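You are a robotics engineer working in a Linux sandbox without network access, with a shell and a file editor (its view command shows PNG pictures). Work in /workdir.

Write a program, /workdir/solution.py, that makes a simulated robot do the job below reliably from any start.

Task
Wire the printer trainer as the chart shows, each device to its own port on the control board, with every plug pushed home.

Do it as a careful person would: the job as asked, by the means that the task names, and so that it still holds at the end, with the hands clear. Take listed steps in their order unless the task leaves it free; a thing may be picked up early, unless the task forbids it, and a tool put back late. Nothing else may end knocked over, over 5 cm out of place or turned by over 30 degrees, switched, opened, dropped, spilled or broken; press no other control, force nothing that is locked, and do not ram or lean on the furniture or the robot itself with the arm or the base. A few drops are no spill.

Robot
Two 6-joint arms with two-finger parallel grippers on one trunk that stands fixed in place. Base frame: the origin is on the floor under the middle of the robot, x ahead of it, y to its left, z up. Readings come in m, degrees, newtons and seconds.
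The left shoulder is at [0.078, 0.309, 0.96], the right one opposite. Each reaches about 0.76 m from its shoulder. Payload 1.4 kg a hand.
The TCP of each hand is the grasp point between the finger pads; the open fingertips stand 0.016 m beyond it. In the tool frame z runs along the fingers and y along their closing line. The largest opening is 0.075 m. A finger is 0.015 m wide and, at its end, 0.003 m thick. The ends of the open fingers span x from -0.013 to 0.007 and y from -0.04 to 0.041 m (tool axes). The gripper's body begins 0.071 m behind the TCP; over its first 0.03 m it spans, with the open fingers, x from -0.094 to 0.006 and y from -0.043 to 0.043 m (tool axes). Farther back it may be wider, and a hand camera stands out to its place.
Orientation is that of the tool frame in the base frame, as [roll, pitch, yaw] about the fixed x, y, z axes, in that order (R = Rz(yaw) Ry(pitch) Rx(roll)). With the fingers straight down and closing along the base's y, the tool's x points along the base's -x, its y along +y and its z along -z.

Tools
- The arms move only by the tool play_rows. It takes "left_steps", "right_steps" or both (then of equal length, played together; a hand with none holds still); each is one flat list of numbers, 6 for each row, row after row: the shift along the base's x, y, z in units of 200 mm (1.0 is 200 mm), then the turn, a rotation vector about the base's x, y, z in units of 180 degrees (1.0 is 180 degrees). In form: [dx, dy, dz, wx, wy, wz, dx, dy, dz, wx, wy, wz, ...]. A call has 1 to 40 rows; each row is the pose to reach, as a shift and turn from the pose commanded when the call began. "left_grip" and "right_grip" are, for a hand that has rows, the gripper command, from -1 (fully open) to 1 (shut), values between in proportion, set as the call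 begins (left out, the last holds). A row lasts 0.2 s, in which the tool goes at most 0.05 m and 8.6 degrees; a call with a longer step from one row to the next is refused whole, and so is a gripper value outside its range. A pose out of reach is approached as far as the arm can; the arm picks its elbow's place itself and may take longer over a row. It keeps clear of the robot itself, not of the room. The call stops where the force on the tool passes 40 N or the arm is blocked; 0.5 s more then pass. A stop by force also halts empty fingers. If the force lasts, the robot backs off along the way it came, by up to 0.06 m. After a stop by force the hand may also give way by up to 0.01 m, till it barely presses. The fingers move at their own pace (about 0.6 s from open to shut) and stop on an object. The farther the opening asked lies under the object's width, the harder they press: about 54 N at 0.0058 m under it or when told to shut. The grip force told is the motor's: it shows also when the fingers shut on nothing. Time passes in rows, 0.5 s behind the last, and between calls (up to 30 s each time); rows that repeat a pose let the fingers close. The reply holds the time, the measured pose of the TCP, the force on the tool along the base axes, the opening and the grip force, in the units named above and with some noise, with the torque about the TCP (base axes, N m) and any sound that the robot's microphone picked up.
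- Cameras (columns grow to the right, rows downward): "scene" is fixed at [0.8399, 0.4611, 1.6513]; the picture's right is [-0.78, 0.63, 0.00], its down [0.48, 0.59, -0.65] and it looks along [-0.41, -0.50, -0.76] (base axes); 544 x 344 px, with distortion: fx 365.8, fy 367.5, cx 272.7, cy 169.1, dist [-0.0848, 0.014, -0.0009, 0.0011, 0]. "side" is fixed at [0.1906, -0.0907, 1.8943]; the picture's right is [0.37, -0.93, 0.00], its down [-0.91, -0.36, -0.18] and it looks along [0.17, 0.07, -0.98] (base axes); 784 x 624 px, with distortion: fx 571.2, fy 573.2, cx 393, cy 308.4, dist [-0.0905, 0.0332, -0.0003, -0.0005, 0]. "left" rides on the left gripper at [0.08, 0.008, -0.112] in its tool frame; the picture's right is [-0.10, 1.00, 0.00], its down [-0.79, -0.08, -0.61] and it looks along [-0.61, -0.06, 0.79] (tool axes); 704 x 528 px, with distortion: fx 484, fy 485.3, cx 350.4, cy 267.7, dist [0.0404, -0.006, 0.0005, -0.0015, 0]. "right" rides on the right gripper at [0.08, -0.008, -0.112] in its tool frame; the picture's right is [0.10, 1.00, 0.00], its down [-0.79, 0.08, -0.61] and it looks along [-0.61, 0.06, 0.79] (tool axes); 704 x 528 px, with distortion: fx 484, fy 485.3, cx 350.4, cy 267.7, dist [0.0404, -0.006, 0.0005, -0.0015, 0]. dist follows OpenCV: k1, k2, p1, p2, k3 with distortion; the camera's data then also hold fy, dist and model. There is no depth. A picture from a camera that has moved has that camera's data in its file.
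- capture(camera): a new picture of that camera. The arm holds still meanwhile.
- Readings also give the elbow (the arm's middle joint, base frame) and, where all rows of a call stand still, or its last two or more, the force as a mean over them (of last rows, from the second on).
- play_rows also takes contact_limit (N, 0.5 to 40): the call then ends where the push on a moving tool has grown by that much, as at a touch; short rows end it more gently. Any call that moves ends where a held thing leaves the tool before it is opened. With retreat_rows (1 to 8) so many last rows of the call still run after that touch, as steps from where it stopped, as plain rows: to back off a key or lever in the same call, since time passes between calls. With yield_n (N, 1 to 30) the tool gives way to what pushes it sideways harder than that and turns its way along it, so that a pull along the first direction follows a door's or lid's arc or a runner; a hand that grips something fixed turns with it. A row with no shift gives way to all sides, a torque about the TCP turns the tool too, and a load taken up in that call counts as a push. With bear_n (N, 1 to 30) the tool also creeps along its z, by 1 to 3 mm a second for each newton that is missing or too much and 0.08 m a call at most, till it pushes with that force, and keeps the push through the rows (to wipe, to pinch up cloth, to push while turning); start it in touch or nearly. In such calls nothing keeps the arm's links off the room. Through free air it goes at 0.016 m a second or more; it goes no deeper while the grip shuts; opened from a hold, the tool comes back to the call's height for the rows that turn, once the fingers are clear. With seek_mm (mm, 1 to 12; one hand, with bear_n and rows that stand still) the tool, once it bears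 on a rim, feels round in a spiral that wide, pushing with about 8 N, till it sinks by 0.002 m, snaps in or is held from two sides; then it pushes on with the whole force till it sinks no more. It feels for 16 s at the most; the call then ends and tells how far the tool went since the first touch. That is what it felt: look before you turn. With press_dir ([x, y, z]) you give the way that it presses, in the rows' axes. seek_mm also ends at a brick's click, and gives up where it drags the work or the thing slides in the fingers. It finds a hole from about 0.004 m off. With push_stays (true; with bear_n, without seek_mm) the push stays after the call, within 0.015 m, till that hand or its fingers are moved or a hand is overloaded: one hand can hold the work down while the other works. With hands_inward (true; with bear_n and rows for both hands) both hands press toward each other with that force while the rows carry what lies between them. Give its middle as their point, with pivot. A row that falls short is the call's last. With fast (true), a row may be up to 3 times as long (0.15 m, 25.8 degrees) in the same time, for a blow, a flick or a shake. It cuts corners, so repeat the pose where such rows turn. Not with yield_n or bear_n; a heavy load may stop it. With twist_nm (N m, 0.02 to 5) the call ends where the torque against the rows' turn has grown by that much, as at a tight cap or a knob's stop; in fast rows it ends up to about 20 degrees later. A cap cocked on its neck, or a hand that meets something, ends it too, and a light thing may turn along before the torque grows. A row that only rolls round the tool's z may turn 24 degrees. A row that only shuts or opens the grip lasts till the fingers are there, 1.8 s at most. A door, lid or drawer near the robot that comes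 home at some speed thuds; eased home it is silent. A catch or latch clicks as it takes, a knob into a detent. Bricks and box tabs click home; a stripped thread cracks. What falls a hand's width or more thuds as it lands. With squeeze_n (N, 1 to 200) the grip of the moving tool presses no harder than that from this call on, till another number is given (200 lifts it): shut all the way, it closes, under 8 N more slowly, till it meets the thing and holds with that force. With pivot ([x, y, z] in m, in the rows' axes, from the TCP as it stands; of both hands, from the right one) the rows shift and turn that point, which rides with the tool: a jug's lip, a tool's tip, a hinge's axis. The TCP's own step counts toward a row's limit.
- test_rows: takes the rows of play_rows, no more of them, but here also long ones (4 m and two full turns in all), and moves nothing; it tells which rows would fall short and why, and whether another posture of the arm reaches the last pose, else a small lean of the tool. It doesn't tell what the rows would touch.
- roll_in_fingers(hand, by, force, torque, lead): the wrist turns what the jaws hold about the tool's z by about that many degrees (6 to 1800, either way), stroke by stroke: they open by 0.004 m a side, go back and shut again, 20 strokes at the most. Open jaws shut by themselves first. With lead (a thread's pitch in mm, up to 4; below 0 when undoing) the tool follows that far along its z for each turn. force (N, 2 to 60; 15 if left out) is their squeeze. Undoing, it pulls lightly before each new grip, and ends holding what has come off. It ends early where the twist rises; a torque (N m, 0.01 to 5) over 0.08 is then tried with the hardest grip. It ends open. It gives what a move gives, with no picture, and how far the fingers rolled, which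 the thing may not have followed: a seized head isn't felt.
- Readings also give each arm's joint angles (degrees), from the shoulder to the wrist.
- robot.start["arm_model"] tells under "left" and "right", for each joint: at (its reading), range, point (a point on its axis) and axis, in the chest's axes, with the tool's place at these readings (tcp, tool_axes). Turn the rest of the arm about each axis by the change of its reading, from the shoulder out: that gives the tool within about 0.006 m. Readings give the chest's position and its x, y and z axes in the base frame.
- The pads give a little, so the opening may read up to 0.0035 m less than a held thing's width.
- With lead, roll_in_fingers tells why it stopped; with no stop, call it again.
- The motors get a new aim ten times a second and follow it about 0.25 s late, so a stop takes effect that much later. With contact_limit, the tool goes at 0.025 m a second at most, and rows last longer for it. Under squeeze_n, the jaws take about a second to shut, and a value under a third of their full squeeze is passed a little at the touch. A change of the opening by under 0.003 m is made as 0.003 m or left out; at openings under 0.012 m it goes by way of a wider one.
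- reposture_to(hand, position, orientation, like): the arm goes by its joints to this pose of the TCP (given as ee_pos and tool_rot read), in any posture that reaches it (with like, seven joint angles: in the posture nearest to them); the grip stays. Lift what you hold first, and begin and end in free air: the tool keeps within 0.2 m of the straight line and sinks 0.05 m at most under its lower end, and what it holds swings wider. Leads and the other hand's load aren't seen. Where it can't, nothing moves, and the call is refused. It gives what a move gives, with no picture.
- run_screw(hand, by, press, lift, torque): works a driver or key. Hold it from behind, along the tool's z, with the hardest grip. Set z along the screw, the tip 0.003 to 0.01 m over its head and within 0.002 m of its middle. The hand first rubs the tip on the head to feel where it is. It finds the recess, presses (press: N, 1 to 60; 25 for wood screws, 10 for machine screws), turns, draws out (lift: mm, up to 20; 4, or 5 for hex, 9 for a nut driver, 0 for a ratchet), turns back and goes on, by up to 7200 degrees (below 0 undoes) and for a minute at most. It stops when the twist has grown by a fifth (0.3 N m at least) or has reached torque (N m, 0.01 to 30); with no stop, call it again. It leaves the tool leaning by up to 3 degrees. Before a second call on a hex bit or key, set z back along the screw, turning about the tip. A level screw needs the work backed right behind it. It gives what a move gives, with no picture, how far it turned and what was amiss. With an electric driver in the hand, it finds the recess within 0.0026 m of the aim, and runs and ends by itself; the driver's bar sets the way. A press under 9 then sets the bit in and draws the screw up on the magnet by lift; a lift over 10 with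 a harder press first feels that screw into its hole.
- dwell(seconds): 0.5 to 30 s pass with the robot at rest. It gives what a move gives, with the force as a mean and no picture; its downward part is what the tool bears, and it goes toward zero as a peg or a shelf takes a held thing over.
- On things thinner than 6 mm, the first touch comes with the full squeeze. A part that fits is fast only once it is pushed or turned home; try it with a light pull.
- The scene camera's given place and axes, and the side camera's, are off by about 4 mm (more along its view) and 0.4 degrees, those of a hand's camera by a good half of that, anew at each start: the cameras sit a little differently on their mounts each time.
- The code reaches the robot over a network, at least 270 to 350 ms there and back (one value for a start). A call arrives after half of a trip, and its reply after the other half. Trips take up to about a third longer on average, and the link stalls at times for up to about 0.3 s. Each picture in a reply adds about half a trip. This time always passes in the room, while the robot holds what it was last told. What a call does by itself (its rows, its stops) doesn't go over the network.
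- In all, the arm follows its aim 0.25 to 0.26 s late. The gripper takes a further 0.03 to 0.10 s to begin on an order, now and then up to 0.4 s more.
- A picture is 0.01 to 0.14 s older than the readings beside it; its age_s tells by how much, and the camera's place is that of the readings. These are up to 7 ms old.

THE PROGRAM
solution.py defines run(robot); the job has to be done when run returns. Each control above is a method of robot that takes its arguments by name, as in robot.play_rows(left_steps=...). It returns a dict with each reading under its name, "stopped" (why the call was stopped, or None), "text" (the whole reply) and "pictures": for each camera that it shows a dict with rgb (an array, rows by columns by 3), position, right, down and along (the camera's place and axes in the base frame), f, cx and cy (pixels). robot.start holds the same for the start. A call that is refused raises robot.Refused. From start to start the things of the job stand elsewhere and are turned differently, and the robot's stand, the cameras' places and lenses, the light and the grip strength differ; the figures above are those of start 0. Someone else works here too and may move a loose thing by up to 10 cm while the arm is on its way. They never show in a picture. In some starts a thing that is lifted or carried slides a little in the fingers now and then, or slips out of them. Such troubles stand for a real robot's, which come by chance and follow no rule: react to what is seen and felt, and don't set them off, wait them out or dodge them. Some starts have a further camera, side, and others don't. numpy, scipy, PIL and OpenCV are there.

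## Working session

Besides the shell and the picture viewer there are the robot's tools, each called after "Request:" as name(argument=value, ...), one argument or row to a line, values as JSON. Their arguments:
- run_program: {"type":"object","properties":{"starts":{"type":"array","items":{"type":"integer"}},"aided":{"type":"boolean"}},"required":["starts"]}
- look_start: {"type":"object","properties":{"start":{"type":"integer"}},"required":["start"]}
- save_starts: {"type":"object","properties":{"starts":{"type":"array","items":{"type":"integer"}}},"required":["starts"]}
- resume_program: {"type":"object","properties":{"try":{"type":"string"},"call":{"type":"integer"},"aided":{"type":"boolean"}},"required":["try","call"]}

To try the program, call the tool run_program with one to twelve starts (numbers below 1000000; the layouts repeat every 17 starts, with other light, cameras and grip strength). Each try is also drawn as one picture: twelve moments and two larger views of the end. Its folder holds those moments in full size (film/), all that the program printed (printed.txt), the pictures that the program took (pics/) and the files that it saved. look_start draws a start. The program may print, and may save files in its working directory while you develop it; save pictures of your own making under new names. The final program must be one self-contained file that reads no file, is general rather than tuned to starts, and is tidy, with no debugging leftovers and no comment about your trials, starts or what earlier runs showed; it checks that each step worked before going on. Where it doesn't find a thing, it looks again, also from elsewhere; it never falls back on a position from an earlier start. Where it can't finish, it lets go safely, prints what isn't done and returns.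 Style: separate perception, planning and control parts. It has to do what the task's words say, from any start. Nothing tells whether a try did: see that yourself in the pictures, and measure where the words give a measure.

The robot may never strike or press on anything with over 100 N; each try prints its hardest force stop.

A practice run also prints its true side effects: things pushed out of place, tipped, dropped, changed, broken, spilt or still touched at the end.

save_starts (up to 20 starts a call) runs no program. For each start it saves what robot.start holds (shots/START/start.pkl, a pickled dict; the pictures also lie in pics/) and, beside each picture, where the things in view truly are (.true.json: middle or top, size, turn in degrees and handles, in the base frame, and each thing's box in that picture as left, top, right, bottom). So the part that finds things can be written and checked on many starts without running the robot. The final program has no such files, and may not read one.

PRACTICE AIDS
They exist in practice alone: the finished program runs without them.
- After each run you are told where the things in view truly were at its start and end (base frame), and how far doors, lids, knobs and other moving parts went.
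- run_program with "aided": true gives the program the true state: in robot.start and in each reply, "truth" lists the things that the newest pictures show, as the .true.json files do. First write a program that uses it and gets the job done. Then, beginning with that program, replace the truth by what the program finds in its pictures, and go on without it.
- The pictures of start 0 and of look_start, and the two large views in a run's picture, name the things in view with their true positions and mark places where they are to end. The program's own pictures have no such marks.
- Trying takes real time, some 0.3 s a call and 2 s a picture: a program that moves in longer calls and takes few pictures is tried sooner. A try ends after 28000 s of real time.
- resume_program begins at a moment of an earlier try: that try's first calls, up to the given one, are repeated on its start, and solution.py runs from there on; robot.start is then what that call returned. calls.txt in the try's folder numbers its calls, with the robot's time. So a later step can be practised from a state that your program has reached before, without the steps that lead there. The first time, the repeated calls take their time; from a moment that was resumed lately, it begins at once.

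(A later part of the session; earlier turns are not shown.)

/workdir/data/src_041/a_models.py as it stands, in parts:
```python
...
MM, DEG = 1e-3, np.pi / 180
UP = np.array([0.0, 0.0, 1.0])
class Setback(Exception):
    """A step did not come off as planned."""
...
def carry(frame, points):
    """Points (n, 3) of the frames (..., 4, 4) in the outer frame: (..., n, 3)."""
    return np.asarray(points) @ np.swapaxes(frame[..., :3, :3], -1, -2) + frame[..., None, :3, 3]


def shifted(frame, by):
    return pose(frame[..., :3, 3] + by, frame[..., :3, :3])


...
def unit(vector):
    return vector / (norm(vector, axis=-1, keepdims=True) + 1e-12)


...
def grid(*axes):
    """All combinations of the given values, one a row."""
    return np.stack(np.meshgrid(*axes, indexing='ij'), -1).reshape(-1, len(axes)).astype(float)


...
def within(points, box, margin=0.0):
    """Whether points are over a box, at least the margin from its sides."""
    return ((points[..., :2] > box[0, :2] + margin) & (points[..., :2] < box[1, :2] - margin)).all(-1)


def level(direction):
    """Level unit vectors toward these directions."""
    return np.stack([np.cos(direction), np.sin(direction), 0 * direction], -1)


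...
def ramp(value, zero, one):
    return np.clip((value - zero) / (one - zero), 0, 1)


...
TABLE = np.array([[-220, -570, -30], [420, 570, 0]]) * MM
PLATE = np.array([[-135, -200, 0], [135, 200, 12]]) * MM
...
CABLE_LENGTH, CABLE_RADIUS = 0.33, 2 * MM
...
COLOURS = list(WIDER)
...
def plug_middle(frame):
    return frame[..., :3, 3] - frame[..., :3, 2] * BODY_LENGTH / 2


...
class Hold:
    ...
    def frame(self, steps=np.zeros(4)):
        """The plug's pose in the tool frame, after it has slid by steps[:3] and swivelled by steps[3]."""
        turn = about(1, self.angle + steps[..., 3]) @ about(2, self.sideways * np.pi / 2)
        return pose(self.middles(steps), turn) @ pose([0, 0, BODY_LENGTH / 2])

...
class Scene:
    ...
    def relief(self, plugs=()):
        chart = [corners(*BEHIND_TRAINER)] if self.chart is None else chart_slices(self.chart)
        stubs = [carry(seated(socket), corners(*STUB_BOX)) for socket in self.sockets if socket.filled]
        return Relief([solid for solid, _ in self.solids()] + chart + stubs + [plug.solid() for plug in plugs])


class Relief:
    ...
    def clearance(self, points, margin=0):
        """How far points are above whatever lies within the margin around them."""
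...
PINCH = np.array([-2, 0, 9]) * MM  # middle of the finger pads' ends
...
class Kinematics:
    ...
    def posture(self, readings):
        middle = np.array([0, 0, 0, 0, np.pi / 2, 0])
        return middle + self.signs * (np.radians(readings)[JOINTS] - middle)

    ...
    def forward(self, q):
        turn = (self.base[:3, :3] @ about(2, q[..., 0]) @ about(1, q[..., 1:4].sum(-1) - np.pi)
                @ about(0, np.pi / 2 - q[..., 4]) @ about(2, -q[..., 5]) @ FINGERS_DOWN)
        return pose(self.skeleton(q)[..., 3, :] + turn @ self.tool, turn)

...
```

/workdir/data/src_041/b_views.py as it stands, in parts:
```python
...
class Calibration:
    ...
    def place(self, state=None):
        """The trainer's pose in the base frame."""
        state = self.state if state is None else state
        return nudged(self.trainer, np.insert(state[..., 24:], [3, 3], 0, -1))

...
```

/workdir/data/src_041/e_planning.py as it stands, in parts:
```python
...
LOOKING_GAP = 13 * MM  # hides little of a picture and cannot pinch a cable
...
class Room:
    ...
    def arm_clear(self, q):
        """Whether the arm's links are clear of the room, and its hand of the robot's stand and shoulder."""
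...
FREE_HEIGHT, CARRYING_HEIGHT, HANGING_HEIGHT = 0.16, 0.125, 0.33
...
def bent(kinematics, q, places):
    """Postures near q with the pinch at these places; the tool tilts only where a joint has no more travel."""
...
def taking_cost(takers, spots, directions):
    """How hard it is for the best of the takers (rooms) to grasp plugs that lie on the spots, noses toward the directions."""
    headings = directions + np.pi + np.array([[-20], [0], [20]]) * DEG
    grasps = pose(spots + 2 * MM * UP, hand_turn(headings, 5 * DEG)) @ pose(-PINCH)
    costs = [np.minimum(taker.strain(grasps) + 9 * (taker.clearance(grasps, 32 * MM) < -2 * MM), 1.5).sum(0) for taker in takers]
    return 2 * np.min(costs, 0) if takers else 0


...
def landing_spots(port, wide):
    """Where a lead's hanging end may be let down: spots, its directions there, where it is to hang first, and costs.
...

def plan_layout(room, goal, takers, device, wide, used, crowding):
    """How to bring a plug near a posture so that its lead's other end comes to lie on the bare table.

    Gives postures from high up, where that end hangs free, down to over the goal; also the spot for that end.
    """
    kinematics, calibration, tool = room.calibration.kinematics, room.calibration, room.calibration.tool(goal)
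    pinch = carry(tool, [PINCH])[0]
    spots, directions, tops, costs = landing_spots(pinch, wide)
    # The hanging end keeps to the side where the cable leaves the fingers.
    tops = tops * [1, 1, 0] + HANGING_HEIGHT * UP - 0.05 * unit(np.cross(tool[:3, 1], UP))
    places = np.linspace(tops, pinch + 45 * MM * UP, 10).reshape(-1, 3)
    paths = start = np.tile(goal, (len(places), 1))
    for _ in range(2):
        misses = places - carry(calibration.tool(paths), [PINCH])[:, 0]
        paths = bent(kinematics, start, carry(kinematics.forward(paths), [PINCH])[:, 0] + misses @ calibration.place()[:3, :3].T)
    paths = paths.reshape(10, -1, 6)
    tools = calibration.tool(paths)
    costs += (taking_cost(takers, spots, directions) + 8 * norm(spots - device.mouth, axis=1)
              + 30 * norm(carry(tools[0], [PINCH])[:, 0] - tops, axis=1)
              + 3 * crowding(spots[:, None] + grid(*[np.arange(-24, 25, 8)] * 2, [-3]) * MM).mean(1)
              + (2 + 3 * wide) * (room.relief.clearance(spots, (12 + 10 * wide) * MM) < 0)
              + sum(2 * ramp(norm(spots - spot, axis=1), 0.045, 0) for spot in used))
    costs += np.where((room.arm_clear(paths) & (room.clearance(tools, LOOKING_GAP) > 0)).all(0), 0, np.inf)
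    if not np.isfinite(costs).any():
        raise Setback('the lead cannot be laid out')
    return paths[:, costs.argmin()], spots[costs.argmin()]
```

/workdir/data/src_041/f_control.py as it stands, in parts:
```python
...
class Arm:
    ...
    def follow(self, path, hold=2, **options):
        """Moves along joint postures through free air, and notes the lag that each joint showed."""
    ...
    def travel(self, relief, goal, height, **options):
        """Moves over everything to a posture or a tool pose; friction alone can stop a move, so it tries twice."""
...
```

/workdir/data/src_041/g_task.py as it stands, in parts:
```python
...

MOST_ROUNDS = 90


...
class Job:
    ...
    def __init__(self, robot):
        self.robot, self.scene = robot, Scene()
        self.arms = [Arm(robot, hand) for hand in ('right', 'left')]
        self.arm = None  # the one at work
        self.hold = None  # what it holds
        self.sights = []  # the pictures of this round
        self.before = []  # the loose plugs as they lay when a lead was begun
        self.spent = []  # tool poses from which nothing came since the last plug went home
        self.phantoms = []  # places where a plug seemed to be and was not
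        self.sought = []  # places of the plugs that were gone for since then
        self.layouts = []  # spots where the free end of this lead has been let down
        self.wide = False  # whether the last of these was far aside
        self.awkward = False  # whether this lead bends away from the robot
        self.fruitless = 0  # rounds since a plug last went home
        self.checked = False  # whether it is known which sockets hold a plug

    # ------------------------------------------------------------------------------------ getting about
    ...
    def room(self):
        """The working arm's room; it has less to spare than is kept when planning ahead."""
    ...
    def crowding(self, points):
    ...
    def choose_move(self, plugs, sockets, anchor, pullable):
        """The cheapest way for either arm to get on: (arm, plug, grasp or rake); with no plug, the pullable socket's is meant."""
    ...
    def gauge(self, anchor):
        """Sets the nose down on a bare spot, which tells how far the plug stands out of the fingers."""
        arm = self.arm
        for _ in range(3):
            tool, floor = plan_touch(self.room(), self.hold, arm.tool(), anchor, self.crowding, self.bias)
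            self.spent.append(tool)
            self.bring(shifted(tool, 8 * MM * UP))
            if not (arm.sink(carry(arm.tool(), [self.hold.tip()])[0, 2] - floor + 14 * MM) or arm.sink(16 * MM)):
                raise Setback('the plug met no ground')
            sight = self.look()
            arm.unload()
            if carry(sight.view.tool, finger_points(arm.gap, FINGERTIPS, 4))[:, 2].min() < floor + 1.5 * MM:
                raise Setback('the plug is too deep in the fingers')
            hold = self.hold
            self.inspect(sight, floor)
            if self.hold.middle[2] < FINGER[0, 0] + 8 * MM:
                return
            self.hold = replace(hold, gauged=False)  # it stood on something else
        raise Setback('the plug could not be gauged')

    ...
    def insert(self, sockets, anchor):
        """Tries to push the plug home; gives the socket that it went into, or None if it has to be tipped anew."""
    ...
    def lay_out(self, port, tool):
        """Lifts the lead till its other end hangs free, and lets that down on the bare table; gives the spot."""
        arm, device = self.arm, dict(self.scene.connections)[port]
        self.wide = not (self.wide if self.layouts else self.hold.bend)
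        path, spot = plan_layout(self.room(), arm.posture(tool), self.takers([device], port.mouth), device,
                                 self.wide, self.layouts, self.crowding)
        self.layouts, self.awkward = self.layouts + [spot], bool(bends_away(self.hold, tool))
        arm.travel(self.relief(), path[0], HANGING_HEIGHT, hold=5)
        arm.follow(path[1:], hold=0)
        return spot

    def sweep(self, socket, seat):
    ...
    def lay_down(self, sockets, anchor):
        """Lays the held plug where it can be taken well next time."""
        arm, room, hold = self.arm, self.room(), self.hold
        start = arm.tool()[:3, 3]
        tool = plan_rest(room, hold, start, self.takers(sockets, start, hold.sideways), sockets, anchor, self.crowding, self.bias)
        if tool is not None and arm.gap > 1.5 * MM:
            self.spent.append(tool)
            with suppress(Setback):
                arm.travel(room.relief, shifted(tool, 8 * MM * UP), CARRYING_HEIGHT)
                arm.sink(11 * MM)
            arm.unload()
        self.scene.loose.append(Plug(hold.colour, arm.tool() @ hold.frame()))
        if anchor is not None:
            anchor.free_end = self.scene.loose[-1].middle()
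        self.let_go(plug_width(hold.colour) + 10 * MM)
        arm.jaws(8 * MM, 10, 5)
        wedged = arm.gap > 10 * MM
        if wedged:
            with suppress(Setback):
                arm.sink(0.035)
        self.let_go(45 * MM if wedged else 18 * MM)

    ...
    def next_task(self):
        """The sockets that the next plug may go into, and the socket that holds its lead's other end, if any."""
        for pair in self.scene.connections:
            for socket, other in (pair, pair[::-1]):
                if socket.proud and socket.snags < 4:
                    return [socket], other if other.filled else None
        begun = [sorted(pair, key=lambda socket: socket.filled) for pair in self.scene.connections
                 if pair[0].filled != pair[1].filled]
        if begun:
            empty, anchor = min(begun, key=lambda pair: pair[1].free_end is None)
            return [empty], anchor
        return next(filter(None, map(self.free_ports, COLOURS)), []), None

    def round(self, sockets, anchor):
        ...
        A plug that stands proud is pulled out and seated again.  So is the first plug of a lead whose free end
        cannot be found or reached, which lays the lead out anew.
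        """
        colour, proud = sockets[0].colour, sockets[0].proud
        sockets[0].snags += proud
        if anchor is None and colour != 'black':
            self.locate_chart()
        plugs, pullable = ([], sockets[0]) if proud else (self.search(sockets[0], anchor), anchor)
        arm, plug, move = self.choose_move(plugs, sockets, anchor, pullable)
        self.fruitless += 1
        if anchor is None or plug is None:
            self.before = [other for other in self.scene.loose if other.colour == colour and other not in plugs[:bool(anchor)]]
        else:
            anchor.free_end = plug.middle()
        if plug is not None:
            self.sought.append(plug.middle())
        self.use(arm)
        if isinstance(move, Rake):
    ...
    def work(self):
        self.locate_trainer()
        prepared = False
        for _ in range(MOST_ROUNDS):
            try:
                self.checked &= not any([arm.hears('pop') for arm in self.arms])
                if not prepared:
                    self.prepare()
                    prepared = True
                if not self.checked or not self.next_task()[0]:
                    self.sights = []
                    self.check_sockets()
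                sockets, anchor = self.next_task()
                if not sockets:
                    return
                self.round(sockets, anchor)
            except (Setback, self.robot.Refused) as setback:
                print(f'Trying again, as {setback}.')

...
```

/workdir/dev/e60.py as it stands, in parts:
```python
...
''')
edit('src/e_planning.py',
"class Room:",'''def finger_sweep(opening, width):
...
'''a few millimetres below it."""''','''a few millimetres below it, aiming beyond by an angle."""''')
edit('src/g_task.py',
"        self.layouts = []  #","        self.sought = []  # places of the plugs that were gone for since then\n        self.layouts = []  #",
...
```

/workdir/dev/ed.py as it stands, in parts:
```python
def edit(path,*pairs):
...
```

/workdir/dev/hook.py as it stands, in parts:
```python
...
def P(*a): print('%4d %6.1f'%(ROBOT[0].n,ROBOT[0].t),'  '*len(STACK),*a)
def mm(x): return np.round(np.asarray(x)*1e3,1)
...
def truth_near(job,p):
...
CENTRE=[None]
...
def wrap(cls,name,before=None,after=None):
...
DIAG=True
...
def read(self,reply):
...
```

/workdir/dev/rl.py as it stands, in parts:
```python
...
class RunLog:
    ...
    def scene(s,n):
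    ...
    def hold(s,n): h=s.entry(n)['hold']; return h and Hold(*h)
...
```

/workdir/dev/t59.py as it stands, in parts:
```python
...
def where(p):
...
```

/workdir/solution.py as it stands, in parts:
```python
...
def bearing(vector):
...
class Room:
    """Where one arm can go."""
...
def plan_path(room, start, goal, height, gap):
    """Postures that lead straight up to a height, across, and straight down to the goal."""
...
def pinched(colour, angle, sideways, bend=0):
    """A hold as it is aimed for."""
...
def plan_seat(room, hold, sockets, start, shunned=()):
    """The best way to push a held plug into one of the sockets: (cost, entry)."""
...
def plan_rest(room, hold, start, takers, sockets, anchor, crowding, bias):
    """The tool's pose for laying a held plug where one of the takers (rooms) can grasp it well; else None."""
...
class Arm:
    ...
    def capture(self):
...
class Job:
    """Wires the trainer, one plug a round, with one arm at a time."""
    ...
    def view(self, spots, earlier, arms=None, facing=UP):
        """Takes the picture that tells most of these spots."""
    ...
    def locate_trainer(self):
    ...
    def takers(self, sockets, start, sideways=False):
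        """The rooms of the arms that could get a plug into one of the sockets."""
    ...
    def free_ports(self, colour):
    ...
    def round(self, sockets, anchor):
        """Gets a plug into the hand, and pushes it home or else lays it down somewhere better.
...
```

```bash
cd /workdir; cat > /tmp/e.py <<'E'
import sys; sys.path.insert(0,'dev')
from ed import edit
edit('src/e_planning.py',
('def plan_layout(room, goal', None),
'''def descents(room, goal, tops, tail):
    """Postures from over each of the tops, where a lead's other end hangs free, down to over the goal; also their costs.

    The hanging end keeps to the side where the cable leaves the fingers, which is the tail's direction.
    """
    kinematics, calibration = room.calibration.kinematics, room.calibration
    tops = tops * [1, 1, 0] + HANGING_HEIGHT * UP - 0.05 * tail
    places = np.linspace(tops, carry(calibration.tool(goal), [PINCH])[0] + 45 * MM * UP, 10).reshape(-1, 3)
    paths = start = np.tile(goal, (len(places), 1))
    for _ in range(2):
        misses = places - carry(calibration.tool(paths), [PINCH])[:, 0]
        paths = bent(kinematics, start, carry(kinematics.forward(paths), [PINCH])[:, 0] + misses @ calibration.place()[:3, :3].T)
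    paths = paths.reshape(10, -1, 6)
    tools = calibration.tool(paths)
    free = (room.arm_clear(paths) & (room.clearance(tools, LOOKING_GAP) > 0)).all(0)
    return paths, np.where(free, 30 * norm(carry(tools[0], [PINCH])[:, 0] - tops, axis=1), np.inf)


def plan_layout(room, goal, takers, device, wide, used, crowding):
    """How to bring a plug near a posture so that its lead's other end comes to lie on the bare table: (postures, spot)."""
    tool = room.calibration.tool(goal)
    spots, directions, tops, costs = landing_spots(carry(tool, [PINCH])[0], wide)
    paths, strains = descents(room, goal, tops, unit(np.cross(tool[:3, 1], UP)))
    costs += (strains + taking_cost(takers, spots, directions) + 8 * norm(spots - device.mouth, axis=1)
              + 3 * crowding(spots[:, None] + grid(*[np.arange(-24, 25, 8)] * 2, [-3]) * MM).mean(1)
              + (2 + 3 * wide) * (room.relief.clearance(spots, (12 + 10 * wide) * MM) < 0)
              + sum(2 * ramp(norm(spots - spot, axis=1), 0.045, 0) for spot in used))
    if not np.isfinite(costs).any():
        raise Setback('the lead cannot be laid out')
    return paths[:, costs.argmin()], spots[costs.argmin()]


def plan_draping(room, goal, plug, crowding):
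    """Postures that bring a plug near its resting pose so that its lead's other end comes to lie well inside the table."""
    ways, tail = level(np.arange(0, 360, 15) * DEG), unit(-plug[:3, 2] * [1, 1, 0])
    spots, farthest = (plug_middle(plug) * [1, 1, 0] + reach * ways + 7 * MM * UP for reach in (0.19, 0.3))
    paths, costs = descents(room, goal, spots, tail)
    costs += (8 * ramp(farthest[:, 0], TABLE[0, 0] + 0.1, TABLE[0, 0]) - 1.5 * ways @ tail
              + 4 * within(spots, PLATE, -10 * MM) + 2 * within(farthest, PLATE)
              + 6 * (room.relief.clearance(spots, 0.05) < -0.07)
              + 3 * crowding(spots[:, None] + grid(*[np.arange(-24, 25, 8)] * 2, [-3]) * MM).mean(1))
    costs[~within(farthest, TABLE)] = np.inf
    if not np.isfinite(costs).any():
        raise Setback('the lead cannot be draped')
    return paths[:, costs.argmin()]
''')
edit('src/g_task.py',
'MOST_ROUNDS = 90\n', 'MOST_ROUNDS, MOST_SEARCHES = 90, 15\n',
"        self.fruitless = 0  # rounds since a plug last went home\n",
"        self.fruitless = 0  # rounds since a plug last went home\n        self.unfound = dict.fromkeys(COLOURS, 0)  # searches in a row that gave no plug of a colour\n",
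"""        arm.travel(self.relief(), path[0], HANGING_HEIGHT, hold=5)
        arm.follow(path[1:], hold=0)
        return spot
""",
"""        self.let_down(path)
        return spot

    def let_down(self, path):
        \"\"\"Lets the held lead hang free at the first posture, and comes down through the others.\"\"\"
        self.arm.travel(self.relief(), path[0], HANGING_HEIGHT, hold=5)
        self.arm.follow(path[1:], hold=0)
""",
'''        """Lays the held plug where it can be taken well next time."""
''',
'''        """Lays the held plug where it can be taken well next time.

        A lead that no socket holds is first drawn in, lest its other end hang over the table's edge and pull it off.
        """
''',
"""            self.spent.append(tool)
            with suppress(Setback):
                arm.travel(room.relief, shifted(tool, 8 * MM * UP), CARRYING_HEIGHT)
""",
"""            self.spent.append(tool)
            with suppress(Setback):
                if anchor is None and tool[0, 3] < TABLE[0, 0] + 0.7 * CABLE_LENGTH:
                    self.let_down(plan_draping(room, arm.posture(tool), tool @ hold.frame(), self.crowding))
            with suppress(Setback):
                arm.travel(room.relief, shifted(tool, 8 * MM * UP), CARRYING_HEIGHT)
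""",
"        return next(filter(None, map(self.free_ports, COLOURS)), []), None\n",
"        colours = sorted(COLOURS, key=lambda colour: self.unfound[colour] // 5)\n        return next(filter(None, map(self.free_ports, colours)), []), None\n",
"        arm, plug, move = self.choose_move(plugs, sockets, anchor, pullable)\n",
"        self.unfound[colour] = 0 if plugs or pullable is not None else self.unfound[colour] + 1\n        arm, plug, move = self.choose_move(plugs, sockets, anchor, pullable)\n",
"                if not sockets:\n", "                if not sockets or self.unfound[sockets[0].colour] >= MOST_SEARCHES:\n")
E
python /tmp/e.py && cat src/*.py > /tmp/new.py && python -c "exec(open('/tmp/new.py').read())" && diff data/src_041/e_planning.py src/e_planning.py | head -5; cat dev/hook.py | head -80; cat dev/dbg.py | head -40; grep -n "COLOURS =" src/*.py; sed -n '/^def crowding/,/^$/p;/^def unit/,/^$/p;/^def plug_middle/,/^$/p' src/*.py; sed -n '/^class Calibration/,/def mount/p' src/*.py; ls shots | tail -3; sed -n '/^class Scene/,/^# ==/p' src/a_models.py | head -60
```

```text
530,531c530,531
< def plan_layout(room, goal, takers, device, wide, used, crowding):
<     """How to bring a plug near a posture so that its lead's other end comes to lie on the bare table.
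---
> def descents(room, goal, tops, tail):


import traceback
LOG=[]; ROBOT=[None]; STACK=[]; LAST=dict(share=0,quality=0,odds=[],presses=[])
_efit=TrainerEdges.fit
def _efit2(*a,**k):
    r=_efit(*a,**k); LAST['share']=r[2]; return r
TrainerEdges.fit=_efit2
_fit_hold=fit_hold
def fit_hold(*a,**k):
    r=_fit_hold(*a,**k); LAST['quality']=r[1]; return r
_mate_odds=mate_odds
def mate_odds(*a,**k):
    r=_mate_odds(*a,**k); LAST['odds']=np.round(r,1).tolist(); return r
_press=Arm.press
def _press2(a,q,pt,F):
    _press(a,q,pt,F); LAST['presses'].append(carry(a.tool(),[pt])[0])
Arm.press=_press2
def slid(e):
    p=LAST['presses']; off=p[-1]-carry(e.tools[0],[e.corner])[0]
    return ' slid %d %s%s'%((3,5,6)[min(len(p),3)-1],mm(e.ways@off),' FLIP'*(e.side!=(-1 if LAST['angle']>5*DEG else 1)))
def entering(j,e):
    LAST['presses']=[]; LAST['angle']=j.hold.angle; return e.socket.name
def P(*a): print('%4d %6.1f'%(ROBOT[0].n,ROBOT[0].t),'  '*len(STACK),*a)
def mm(x): return np.round(np.asarray(x)*1e3,1)
def ang(F):
    z=F[:3,2]; d=np.arctan2(z[1],z[0]); dip=np.arcsin(np.clip(-z[2],-1,1)); M=plug_turn(d,dip).T@F[:3,:3]; return np.round(np.r_[d,dip,(np.arctan2(M[1,0],M[0,0])+np.pi/4)%np.pi-np.pi/4]/DEG)
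def hl(T): return np.round([bearing(np.cross(T[:3,1],UP))/DEG,np.arcsin(np.clip(T[2,0]/np.hypot(T[2,0],T[2,2]),-1,1))/DEG,np.arcsin(T[2,1])/DEG])
def truth_near(job,p):
    T=ROBOT[0].truth
    if not T: return ''
    if CENTRE[0] is None:
        B=job.arms[0].calibration.trainer; CENTRE[0]=np.array([round((B[0,3]-.01)/.05)*.05+.01,round((B[1,3]-.01)/.05)*.05+.01,.74])
    c=[(np.array(t['centre'])-CENTRE[0],t) for t in T if 'plug' in t['name']]
    if not c: return ''
    c,t=min(c,key=lambda c:norm(c[0]-p)); return '[err %s yaw %s tilt %s]'%(mm(p-c),t['yaw'],t['tilt']) if norm(p-c)<.025 else '[no truth]'
CENTRE=[None]
def sp(job,p): return '%s %s %s q%.2f/%s %s %s'%(p.colour,mm(p.middle()).round(),ang(p.frame),p.quality,'',truth_near(job,p.middle()),np.round(getattr(p,'why',[]),3) if hasattr(p,'why') else '')
def sh(h): return 'hold %s %.1f%s%s'%(mm(h.middle),h.angle/DEG,' side'*bool(h.sideways),' G'*bool(h.gauged)) if h else 'none'
def wrap(cls,name,before=None,after=None):
    f=getattr(cls,name)
    def g(self,*a,**k):
        if before: P(name,before(self,*a,**k))
        STACK.append(name); t=time.process_time()
        try: r=f(self,*a,**k)
        except Setback as e: STACK.pop(); P('!!',name,e) if not hasattr(e,'told') else None; e.told=1; raise
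        STACK.pop()
        if after:
            o=after(self,r,*a,**k)
            if o is not None: P(name,'->',o)
        return r
    setattr(cls,name,g)
def logged(job,s):
    v=s.view; a=job.arm
    LOG.append(dict(n=ROBOT[0].n,hand=a.hand,pose=v.pose,tool=v.tool,registered=v.registered,gap=a.gap,white=s.white,mount=a.calibration.mount(),filled=[k.filled for k in job.scene.sockets],chart=job.scene.chart,stack=list(STACK),truth=ROBOT[0].truth,
        hold=job.hold and (job.hold.colour,job.hold.middle,job.hold.angle,job.hold.sideways),state=a.calibration.state,trainer=a.calibration.trainer,q=a.q,loose=[(p.colour,p.frame) for p in job.scene.loose],before=[(p.colour,p.frame) for p in job.before]))
    return '%s %s %s %s share %.2f step %s'%(a.hand,mm(v.tool[:3,3]).round(),hl(v.tool),'' if v.registered else 'UNREG',LAST['share'],mm(norm(a.correction[:3])))
wrap(Job,'look',None,logged)
wrap(Job,'round',lambda j,s,a:'======== %s anchor %s'%([k.name for k in s],a and a.name))
wrap(Job,'locate_chart',None,lambda j,r:None if j.scene.chart is None else (mm(j.scene.chart[:3,3]),round(bearing(j.scene.chart[:3,2])/DEG)))
wrap(Job,'check_sockets',lambda j:'',lambda j,r:' '.join('%s:%s'%(k.name,'*'*int(k.filled)+'!'*int(k.proud)) for k in j.scene.sockets))
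FITS=[]
_fit_seated=fit_seated
def fit_seated(s,v):
    r=_fit_seated(s,v); FITS.append('%.2f/%.1f'%(r[0],r[1]*1e3)); return r
def checked(j,r,s):
    o=' '.join(FITS); n=len(FITS); FITS.clear()
    if n>1 or 'release' in STACK: return '%s %s %s%s %s'%(s.name,o,'filled' if s.filled else 'EMPTY',' PROUD'*bool(s.proud),truth_near(j,s.mouth+9.5*MM*UP))
wrap(Job,'check_socket',None,lambda j,r,s,*a:checked(j,r,s))
wrap(Job,'release',None,None)
wrap(Job,'note_plugs',None,lambda j,r,c,*a:''.join('\n'+' '*22+sp(j,p) for p in r) if r else None)
wrap(Job,'mates',None,lambda j,r,a,ps,*x:(LAST.pop('odds',[]),[ps.index(p) for p in r]))
wrap(Job,'choose_move',None,lambda j,r,*a:'%s UNPLUG cost %.1f %s'%(r[0].hand,r[2].cost,sh(r[2].hold)) if r[1] is None else '%s %s cost %.1f ] 0.0 RAKE %s %s %s'%(r[0].hand,mm(r[1].middle()).round(),r[2].cost,hl(r[2].tools[0]),mm(r[2].tools[0][:3,3]),mm(r[2].tools[-1][:3,3])) if isinstance(r[2],Rake) else '%s %s cost %.1f %s %s open %.0f %s'%(r[0].hand,mm(r[1].middle()).round(),r[2].cost,hl(r[2].tool),sh(r[2].hold),r[2].opening*1e3,'CABLE'*r[2].by_cable))
wrap(Job,'take',lambda j,*a:'',lambda j,r,*a:'gap %.1f'%(j.arm.gap*1e3))
wrap(Job,"inspect",None,lambda j,r,s,*a,**k:'%s q%.2f tip %s gap %.1f %s'%(sh(j.hold),LAST['quality'],mm(carry(s.view.tool,[j.hold.tip()])[0]),j.arm.gap*1e3,truth_near(j,carry(s.view.tool,[j.hold.middle])[0])))
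wrap(Job,'refind',None,lambda j,r,*a:sp(j,r))
wrap(Job,'approach',None,lambda j,r,*a:'%s %s'%(hl(r[1].tool),sh(r[1].hold)))
wrap(Arm,'restate',lambda a:(a.command-a.q)/DEG,lambda a,r:((a.command-a.q)/DEG,a.adrift))
wrap(Job,'pivot',lambda j,*a:'')
wrap(Job,'lay_out',None,lambda j,r,p,t:'%s %s bend %d %s%s'%(mm(r).round(),hl(t),j.hold.bend,'AWAY'*j.awkward,' WIDE'*j.wide))
import sys,pickle,time
np.set_printoptions(precision=2,suppress=True,linewidth=200)
T0=time.time(); LIMIT=1e9
class Count:
    def __init__(s,robot,n=0): s._r=robot; s.n=n; s.start=robot.start; s.Refused=robot.Refused; s.t=0; s.truth=None; s.keys=set(); s.stops=0
    def __getattr__(s,k):
        if k.startswith('__'): raise AttributeError(k)
        f=getattr(s._r,k)
        def g(**kw):
            if time.time()-T0>LIMIT: raise RuntimeError('time limit')
            if s.stops>12: raise RuntimeError('many stops')
            r=f(**kw); s.stops=s.stops*.98+bool(r.get('stopped')); s.n+=1; s.t=r.get('time_s',s.t); s.truth=r.get('truth',s.truth); s.last=r
            if r.get('stopped') or any('out of reach' in x for x in r): print('   >>',r.get('stopped'),[v for x,v in r.items() if 'out of reach' in x])
            new=[x for x in r if x not in s.keys]; s.keys|=set(r)
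            if 0: print('   KEYS',{x:str(r[x])[:150] for x in new if x not in('pictures','truth')})
            return r
        return g
def slim(v):
    d={k:x for k,x in v.__dict__.items() if k!='maps'}; d['rgb']=cv2.imencode('.png',v.rgb)[1]; d['clear']=cv2.imencode('.png',v.clear.astype(np.uint8))[1]; return d
def fat(d):
    v=View.__new__(View); v.__dict__.update(d); v.rgb=cv2.imdecode(d['rgb'],1); v.clear=cv2.imdecode(d['clear'],0)>0
    if 'distortion' in d:
        src=cv2.initUndistortRectifyMap(v.lens,v.distortion,None,v.lens,v.rgb.shape[1::-1],cv2.CV_32FC1)
        v.rgb=cv2.remap(v.rgb,*src,cv2.INTER_CUBIC,borderMode=cv2.BORDER_REPLICATE); v.clear=cv2.remap(v.clear.astype(np.uint8),*src,cv2.INTER_NEAREST,borderMode=cv2.BORDER_REPLICATE)>0; del v.distortion
    return v
src/a_models.py:179:COLOURS = list(WIDER)
def unit(vector):
    return vector / (norm(vector, axis=-1, keepdims=True) + 1e-12)

def plug_middle(frame):
    return frame[..., :3, 3] - frame[..., :3, 2] * BODY_LENGTH / 2

def crowding(sights, points):
    """How surely a cable or plug is at each point (0 to 1): all the pictures that show the point must agree."""
    worst, count = np.ones(points.shape[:-1]), np.zeros(points.shape[:-1])
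    for sight in sights:
        pixels = sight.view.project(points)
        shown = sample(sight.view.clear, pixels) > 0.5
        worst = np.minimum(worst, np.where(shown, sample(sight.clutter(), pixels), 1))
        count += shown
    return worst * np.minimum(count, 2) ** 2 / 4

class Calibration:
    """Where an arm truly is, learnt from its camera's pictures of the trainer (a Kalman filter).

    The state holds each joint's offset, sag and play, the camera's mount and the trainer's place.
    """

    def __init__(self, kinematics, trainer, mount):
        self.kinematics, self.trainer, self.nominal_mount = kinematics, trainer, mount
        self.state = np.r_[np.zeros(6), 0, 0.05, -0.1, 0.55, 0.4, 0, 0.2, 0.07, 0.02, 0.1, 0.1, 0.1, np.zeros(10)] * DEG
        self.spread = np.diag(np.r_[np.array([1.5, 1.5, 1.5, 2.5, 3, 3, 0.01, 0.1, 0.15, 0.4, 0.4, 0.1] + [0.1] * 6) * DEG,
                                    [2 * MM] * 3, [0.25 * DEG] * 3, 12 * MM, 12 * MM, 4 * MM, 2 * DEG] ** 2)
        self.pictures = 0

    def errors(self, q, driven, state):
        return state[..., :6] + state[..., 6:12] * self.kinematics.weight_torque(q) - state[..., 12:18] * driven

    def place(self, state=None):
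        """The trainer's pose in the base frame."""
        state = self.state if state is None else state
        return nudged(self.trainer, np.insert(state[..., 24:], [3, 3], 0, -1))

    def mount(self, state=None):
7
8
9
class Scene:
    """What is known of the table."""

    def __init__(self):
        self.connections = make_connections()
        self.sockets = [socket for pair in self.connections for socket in pair]
        self.chart = None
        self.loose = []

    def solids(self):
        """What stands on the trainer: (corners, the colour of lead that it could be taken for)."""
        solids = [(corners(*box), colour) for box, colour in fixtures(self.sockets)]
        for socket in self.sockets:
            if socket.filled:
                solids += [(carry(seated(socket), corners(*body_box(socket.colour))), socket.colour),
                           (carry(seated(socket), corners(*BOOT_BOX)), 'black')]
        return solids

    def relief(self, plugs=()):
        chart = [corners(*BEHIND_TRAINER)] if self.chart is None else chart_slices(self.chart)
        stubs = [carry(seated(socket), corners(*STUB_BOX)) for socket in self.sockets if socket.filled]
        return Relief([solid for solid, _ in self.solids()] + chart + stubs + [plug.solid() for plug in plugs])


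class Relief:
    """Heights over the table, as a map."""
    STEP, LOW, SHAPE = 2 * MM, np.array([-0.5, -0.8]), (500, 800)

    def __init__(self, solids):
        self.map = np.zeros(self.SHAPE, np.float32)
        for solid in sorted(solids, key=lambda points: points[:, 2].max()):
            cells = np.round((solid[:, :2] - self.LOW) / self.STEP).astype(np.int32)
            cv2.fillConvexPoly(self.map, cv2.convexHull(np.ascontiguousarray(cells[:, ::-1])), float(solid[:, 2].max()))
        self.widened = {0: self.map}

    def clearance(self, points, margin=0):
        """How far points are above whatever lies within the margin around them."""
        cells = round(margin / self.STEP)
        if cells not in self.widened:
            self.widened[cells] = cv2.dilate(self.map, cv2.getStructuringElement(cv2.MORPH_ELLIPSE, (2 * cells + 1,) * 2))
        index = np.clip((points[..., :2] - self.LOW) / self.STEP + 0.5, 0, np.array(self.SHAPE) - 1).astype(int)
        return points[..., 2] - self.widened[cells][index[..., 0], index[..., 1]]


# ---------------------------------------------------------------------------------------- robot

JOINTS = [0, 1, 3, 4, 5, 6]
LEAST_ELBOW = 32 * DEG  # any straighter, and the joints' friction reads as a force that stops the arm
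FINGERS_DOWN = np.diag([-1.0, 1.0, -1.0])
# Sections of a finger: tool z, its thickness there, and the tool x of its sloping edge.
FINGER = np.array([[16, 3, -9], [0, 5.5, -22], [-14, 9, -35], [-48, 23, -70], [-71, 25, -94]]) * MM
FINGER_EDGE = 6 * MM
PAD_GIVE = 1.1 * MM  # of both pads together, at full squeeze
PINCH = np.array([-2, 0, 9]) * MM  # middle of the finger pads' ends
SWIVEL = np.array([-8, 0, 7]) * MM  # a lightly held plug turns about this point


def hand_turn(heading, lean, roll=0.0):
    """Tool axes with the camera looking toward the heading; a positive lean raises the camera's side."""
    return about(2, heading) @ about(0, roll) @ FINGERS_DOWN @ about(1, lean)
```

```bash
cd /workdir; cat > dev/t61.py <<'E'
import pickle, time, numpy as np
np.set_printoptions(precision=0, suppress=True, linewidth=200)
old, new = {}, {}
import sys, types
def load(name, text):
    m = types.ModuleType(name); sys.modules[name] = m; exec(text, m.__dict__); return m
O = load('o', open('solution.py').read()); N = load('n', open('/tmp/new.py').read())
class R:
    Refused = Exception
rng = np.random.default_rng(0)
for st in (0, 3, 6):
    R.start = pickle.load(open(f'shots/{st}/start.pkl', 'rb'))
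    job = N.Job(R); job.locate_trainer()
    print('start', st, job.arms[0].calibration.trainer[:3, 3] * 1e3)
    sockets = job.free_ports('black')
    for arm in job.arms:
        job.arm = arm; room = job.room(); side = 1 if arm.hand == 'left' else -1
        for angle, start, socks in ((90, (-0.15, 0.1 * side), sockets), (-85, (-0.05, 0.27 * side), sockets), (20, (-0.06, 0.06), sockets[:1]), (90, (0.05, 0.25 * side), sockets[3:])):
            hold = N.pinched('black', angle * N.DEG, False); start = np.r_[start, 0.05]
            tool = N.plan_rest(room, hold, start, job.takers(socks, start), socks, None, job.crowding, job.bias)
            if tool is None: print('  none'); continue
            plug = tool @ hold.frame(); t = time.time()
            try:
                path = N.plan_draping(room, arm.posture(tool), plug, job.crowding)
                top = N.carry(arm.calibration.tool(path[0]), [N.PINCH])[0] * 1e3
                N.plan_path(N.Room(arm.calibration, room.relief), arm.posture(N.shifted(tool, 0.04 * N.UP)), path[0], N.HANGING_HEIGHT, 0.02)
            except N.Setback as e: top = e
            print('  ', arm.hand, angle, 'rest', N.plug_middle(plug) * 1e3, 'tail', round(N.bearing(-plug[:3, 2]) / N.DEG), 'top', top, '%.2fs' % (time.time() - t))
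        hold = N.pinched('black', 20 * N.DEG, False)
        cost, entry = N.plan_seat(room, hold, sockets, np.zeros(3))
        if np.isfinite(cost):
            dev = dict(job.scene.connections)[entry.socket]
            for wide in (False, True):
                a = [M.plan_layout(room, arm.posture(entry.landing), job.takers([dev], entry.socket.mouth), dev, wide, [], job.crowding) for M in (O, N)]
                print('   layout same', np.allclose(a[0][0], a[1][0]), np.allclose(a[0][1], a[1][1]))
E
timeout 200 python dev/t61.py; sed -n 80,200p dev/hook.py
```

```text
start 0 [ 508. -197.  740.]
   right 90 rest [-112. -180.   20.] tail -40 top [ -18. -281.  328.] 0.10s
   right -85 rest [ -72. -180.   21.] tail -100 top [ -64. -321.  329.] 0.10s
   right 20 rest [-92. 180.  28.] tail 120 top [-91. 294. 323.] 0.10s
   right 90 rest [ -12. -140.   20.] tail -60 top [ -38. -286.  328.] 0.09s
   layout same True True
   layout same True True
   left 90 rest [-112.  180.   20.] tail 40 top [-56. 313. 328.] 0.10s
   left -85 rest [-72. 180.  21.] tail 120 top [-48. 327. 329.] 0.10s
   left 20 rest [-112.  180.   28.] tail 40 top [-18. 282. 328.] 0.10s
   left 90 rest [-112.  180.   20.] tail 60 top [-43. 301. 329.] 0.10s
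   layout same True True
   layout same True True
start 3 [ 408. -231.  740.]
   right 90 rest [-112. -180.   20.] tail -40 top [ -17. -282.  328.] 0.11s
   right -85 rest [ -52. -180.   21.] tail -100 top [ -44. -320.  329.] 0.11s
   right 20 rest [-52. 180.  28.] tail 120 top [-29. 322. 327.] 0.11s
   right 90 rest [ -12. -140.   20.] tail -60 top [  57. -261.  328.] 0.10s
   layout same True True
   layout same True True
   left 90 rest [-92. 180.  20.] tail 40 top [  4. 283. 329.] 0.10s
   left -85 rest [-52. 200.  20.] tail 100 top [-44. 341. 329.] 0.11s
   left 20 rest [-52. 180.  28.] tail 40 top [ 43. 282. 328.] 0.10s
   left 90 rest [  8. 200.  20.] tail 60 top [ 77. 322. 329.] 0.11s
   layout same True True
   layout same True True
start 6 [408. -81. 740.]
   right 90 rest [-112. -180.   20.] tail -40 top [ -16. -282.  329.] 0.09s
   right -85 rest [ -52. -180.   21.] tail -80 top [ -12. -314.  329.] 0.10s
   right 20 rest [ -12. -140.   28.] tail -60 top [  57. -260.  328.] 0.11s
   right 90 rest [ -12. -140.   20.] tail -60 top [  57. -261.  329.] 0.09s
   layout same True True
   layout same True True
   left 90 rest [-92. 180.  20.] tail 40 top [  4. 282. 329.] 0.10s
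   left -85 rest [-52. 200.  21.] tail 60 top [ 18. 321. 329.] 0.08s
   left 20 rest [-52. 180.  28.] tail 40 top [ 43. 282. 328.] 0.08s
   left 90 rest [ 28. 200.  20.] tail 60 top [ 97. 321. 328.] 0.09s
   layout same True True
   layout same True True
wrap(Job,'lay_out',None,lambda j,r,p,t:'%s %s bend %d %s%s'%(mm(r).round(),hl(t),j.hold.bend,'AWAY'*j.awkward,' WIDE'*j.wide))
wrap(Job,'unplug',None,lambda j,r,*a:r)
wrap(Job,'search',None,lambda j,r,*a:'%d views %d found'%(len(j.sights),len(r)))
DIAG=True
def diag(j,s):
    if not DIAG: return ''
    for cam in (j.arm.hand,'scene'):
        r=ROBOT[0].capture(camera=cam); j.arm.heard+=str(r.get('heard','')); T=r.get('truth')
        if T is None: return ''
        truth_near(j,s.mouth)
        c=[(np.array(t['centre'])-CENTRE[0]-s.mouth-9.5*MM*UP,t) for t in T if 'plug' in t['name']]
        c=[x for x in c if norm(x[0])<.025]
        if c:
            c,t=min(c,key=lambda c:norm(c[0])); return 'TRUE %s yaw %.0f tilt %d'%(mm(c).round(),(t['yaw']+90)%180-90,t['tilt'])
    return 'TRUE none'
wrap(Job,'push_home',None,lambda j,r,s:('SNAP ' if 'snap' in j.arm.heard else 'MISS ')+diag(j,s))
wrap(Job,'feel',None,lambda j,r,w:'%s wall %s %d'%('missed' if r is None else mm((r.spot-w.spot)@w.normal),mm(w.spot).round(),bearing(w.normal)/DEG))
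wrap(Job,'swivel',None,lambda j,r,w,g:'goal %.0f %s'%(g/DEG,sh(j.hold)))
wrap(Job,'gauge',None,lambda j,r,s:sh(j.hold))
wrap(Job,'sweep',None,lambda j,r,s,*a:'%d raised %.0f'%(s.sweeps,s.raised/DEG))
wrap(Job,'insert',None,lambda j,r,*a:r and 'SEATED '+r.name)
wrap(Arm,'sink',None,lambda a,r,by:'%.0f %s'%(by*1e3,r))
wrap(Job,'enter',entering,lambda j,r,e:'%s %s %s %s'%(e.socket.name,r,mm(j.tip_from(e.socket)),diag(j,e.socket)+slid(e)))
wrap(Job,'lay_down',lambda j,*a:'',lambda j,r,*a:sp(j,j.scene.loose[-1]))
wrap(Job,'park',None,None)
wrap(Arm,'lower',None,lambda a,r,pt,pl,*x,**k:'off %s F %s'%(mm(carry(a.tool(),[pt])[0]-pl),a.force))
wrap(Arm,'press',None,lambda a,r,q,pt,F:'%d tip %s'%(-F[-1][2],mm(carry(a.tool(),[pt])[0])))
wrap(Arm,'shove',None,lambda a,r,g,p,F:'%.1f off %s %s F %s'%(norm(np.reshape(F,(-1,3))[-1]),mm(offset(a.tool()@pose(SWIVEL),g[-1]@pose(SWIVEL))[:3]),hl(a.tool()),a.force))
wrap(Arm,'jaws',None,lambda a,r,*x:'gap %.1f'%(a.gap*1e3) if x[1:2]==(20,) else None)
wrap(Arm,'travel',None,lambda a,r,*x,**k:'lag %s F %s'%((a.command-a.q)/DEG,a.force) if abs((a.command-a.q)/FRICTION_LAG).max()>2.5 and k.get('hold',2) or norm(a.force)>12 else None)
_read=Arm.read
def read(self,reply):
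    if reply.get('heard') and ROBOT[0]: P('HEARD',reply['heard'])
    _read(self,reply)
Arm.read=read
_realign=realign_plug
def realign_plug(p,s):
    r=_realign(p,s); P('realign',mm(r.middle()-p.middle()),'q%.2f'%r.quality) if r.quality<.5 or norm(r.middle()-p.middle())>.002 else None; return r
_run=run
ORDER=None
def run(robot):
    if ORDER and int(abs(robot.start['left_ee_pos'][0])*1e4)%2:
        make=make_connections
        globals()['make_connections']=lambda:make()[::-1]
    _run2(robot)
def _run2(robot):
    sys.stdout=open('out.txt','w',buffering=1); ROBOT[0]=Count(robot); t=time.process_time()
    try: _run(ROBOT[0])
    except Exception: print(traceback.format_exc())
    finally:
        pickle.dump(LOG,open('log.pkl','wb')); import resource; P('end, cpu %.0f real %.0f mem %.0f'%(time.process_time()-t,time.time()-T0,resource.getrusage(0).ru_maxrss/1e3))
_round=Job.round
def _round2(j,*a):
    try: return _round(j,*a)
    except (Setback,RuntimeError): raise
    except Exception: print('BUG',traceback.format_exc()); STACK.clear(); raise Setback('bug')
Job.round=_round2
```

```bash
cd /workdir; for f in $(ls -d runs/0[0-4]*_start* | awk -F_ '{print $1}' | uniq | tail -16); do echo $f n=$(ls -d ${f}_start* | wc -l) $(for d in ${f}_start*; do tail -1 $d/out.txt 2>/dev/null | grep "end, cpu" | awk '{print $2"/"$5"/"$7}'; done); done
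```

```text
runs/026 n=6 1152.2/131/ 1181.6/322/ 57.4/3/ 1285.5/205/ 1135.3/150/ 1251.4/220/
runs/027 n=12 384.9/51/601 380.6/57/604 362.0/52/600 353.1/60/601 313.2/51/602 362.7/65/600 341.1/45/602 369.4/74/607 316.9/47/602 358.4/54/604
runs/028 n=12 756.4/62/1003 770.4/90/1002 826.6/102/1001 774.4/84/1001 727.4/78/1004 740.3/93/1001 794.2/100/1002 816.4/153/1002 756.3/66/1001 774.7/86/1004 797.7/131/1003 747.5/77/1003
runs/029 n=12 958.1/151/1102 911.5/98/1101 966.2/146/1105 893.9/138/1103 848.6/116/1104 874.3/97/1103 954.9/261/1101 1015.4/118/1100 1039.4/117/1100 923.0/113/1102 875.6/96/1101 993.4/161/1102
runs/030 n=4
runs/031 n=12 209.8/30/237 213.7/30/247 265.7/31/276 186.8/29/215 319.8/35/329 193.5/33/222 281.2/30/289 1878.0/214/1457 194.5/27/218 190.7/33/226 181.7/31/216 193.8/31/229
runs/032 n=6 343.6/41/423 341.9/37/423 391.1/51/421 406.7/48/422 322.1/33/422 364.9/54/422
runs/033 n=12 3824.8/587/5015 3613.5/458/5004 3003.8/1014/5002 3450.0/451/5007 3720.4/629/5005 3548.2/417/5006 3796.1/448/5003 3672.8/368/5001 3165.9/985/5002 3533.0/329/5005 3369.8/528/5021 3591.1/565/5007
runs/034 n=6 941.6/54/901 907.8/48/901 923.5/52/901 1043.5/50/900 1034.6/50/901 1053.1/51/901
runs/035 n=6 955.3/71/1001 1025.0/88/1002 936.3/66/1001 1029.5/93/1004 957.1/68/1001 928.0/65/1002
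runs/036 n=8 3200.1/200/3963 3334.4/195/4305 3609.1/309/4301 3232.4/192/4302 3258.9/213/4303 3094.1/245/4257 3308.8/191/4301 3295.4/179/4305
runs/037 n=2 515.8/52/604 506.0/48/601
runs/038 n=12 4764.0/421/6599 4213.6/438/5927 4844.1/694/7201 2411.7/178/3673 4995.2/710/7211 5372.0/877/7204 5236.6/418/7201 4941.5/489/7201 3193.2/262/5114 5235.9/513/7201 4186.7/373/5915 3000.7/253/4418
runs/039 n=2 517.0/59/481 429.2/61/486
runs/040 n=12 2961.9/280/3906 5401.3/445/7081 3691.9/337/4578 3514.1/386/4499 2458.6/195/3315 3688.4/275/4866 3795.7/340/4932 2652.9/218/3473 4362.1/397/5579 4418.1/521/5830 2378.2/207/3163 3327.5/296/4309
runs/041 n=12
```

```bash
cd /workdir; cp solution.py data/solution_041.py; cat > dev/stress.py <<'E'

LIMIT=1500; DIAG=False
FORCED=[0]
_search=Job.search
def _search2(j,s,anchor):
    if anchor is not None and FORCED[0]<2:
        FORCED[0]+=1; j.awkward=True; P('FORCED unplug'); j.sights=[j.view([anchor.mouth+20*MM*UP],[])]; return []
    return _search(j,s,anchor)
Job.search=_search2
_drape=plan_draping
def plan_draping(room,goal,plug,c):
    try: r=_drape(room,goal,plug,c)
    except Setback: P('DRAPE none'); raise
    P('DRAPE rest',mm(plug_middle(plug)).round(),'tail %d'%(bearing(-plug[:3,2])/DEG),'top',mm(carry(room.calibration.tool(r[0]),[PINCH])[0]).round()); return r
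wrap(Job,'let_down',None,lambda j,r,*a:'ok')
_ld=Job.lay_down
def _ld2(j,s,a):
    _ld(j,s,a)
    if a is None:
        r=ROBOT[0].capture(camera='scene'); j.arm.heard+=str(r.get('heard','')); truth_near(j,np.zeros(3))
        P('AFTER',[tuple(int(v) for v in mm(np.array(t['centre'])-CENTRE[0])) for t in r.get('truth',[]) if t['name']=='black plug'])
Job.lay_down=_ld2
_run3=run
def run(robot):
    _run3(robot)
    if int(abs(robot.start['left_ee_pos'][0])*1e4)%3==0: raise RuntimeError('test cut short on purpose')
E
cat src/*.py dev/dbg.py dev/hook.py dev/stress.py > solution.py; python -c "exec(open('solution.py').read())" && echo ok; sed -n '/^def plan_view/,/^def draw/p' src/e_planning.py | head -32
```

```text
ok
def plan_view(room, blank, spots, earlier, posture, facing=UP):
    """The posture whose picture tells most of the spots that the earlier ones have not; also its worth.

    blank is a view of this arm's camera, with the fingers masked; the spots are best seen from where they are facing.
    """
    tools = pose(VIEWPOINTS[:, :3], hand_turn(*VIEWPOINTS[:, 3:].T))
    tools = tools[norm(VIEWPOINTS[:, :2] - np.median(spots[:, :2], 0), axis=1) < 0.4]
    tools = tools[room.strain(tools) < 1]
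    tools = tools[room.clearance(tools, LOOKING_GAP) > 0.045]
    if not len(tools):
        return None, 0.0
    cameras = tools @ room.calibration.mount()
    middle = cv2.erode(packed(blank.clear), np.ones((41, 41), np.uint8))
    toward = cameras[:, None, :3, 3] - spots
    ways = unit(toward)
    worth = sample(middle, blank.pixels(carry(inv(cameras), spots))) * (0.25 / norm(toward, axis=-1)) ** 1.3
    worth *= ramp(ways @ facing, 0.2, 0.8)
    for reach in (15 * MM, 35 * MM):
        worth *= np.where(room.relief.clearance(spots + reach * ways) > 0, 1, 0.3)
    for sight in earlier:
        angle = np.arccos(np.clip((ways * unit(sight.eye - spots)).sum(-1), -1, 1))
        worth *= np.where(sight.shows(spots), 0.8 * ramp(angle, 3 * DEG, 45 * DEG), 1)
    landmarks = np.array([socket.mouth for pair in make_connections() for socket in pair] + list(corners(*PLATE)[1::2]))
    shown = sample(middle, blank.pixels(carry(inv(cameras), landmarks))).sum(1)
    postures = room.calibration.posture(tools)
    worth = worth.mean(1) * (0.6 + 0.4 * ramp(shown, 0, 4)) * np.exp(-0.08 * abs(postures - posture).max(1))
    return postures[worth.argmax()], worth.max()


def draw_spots(places, weights, count=100):
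```

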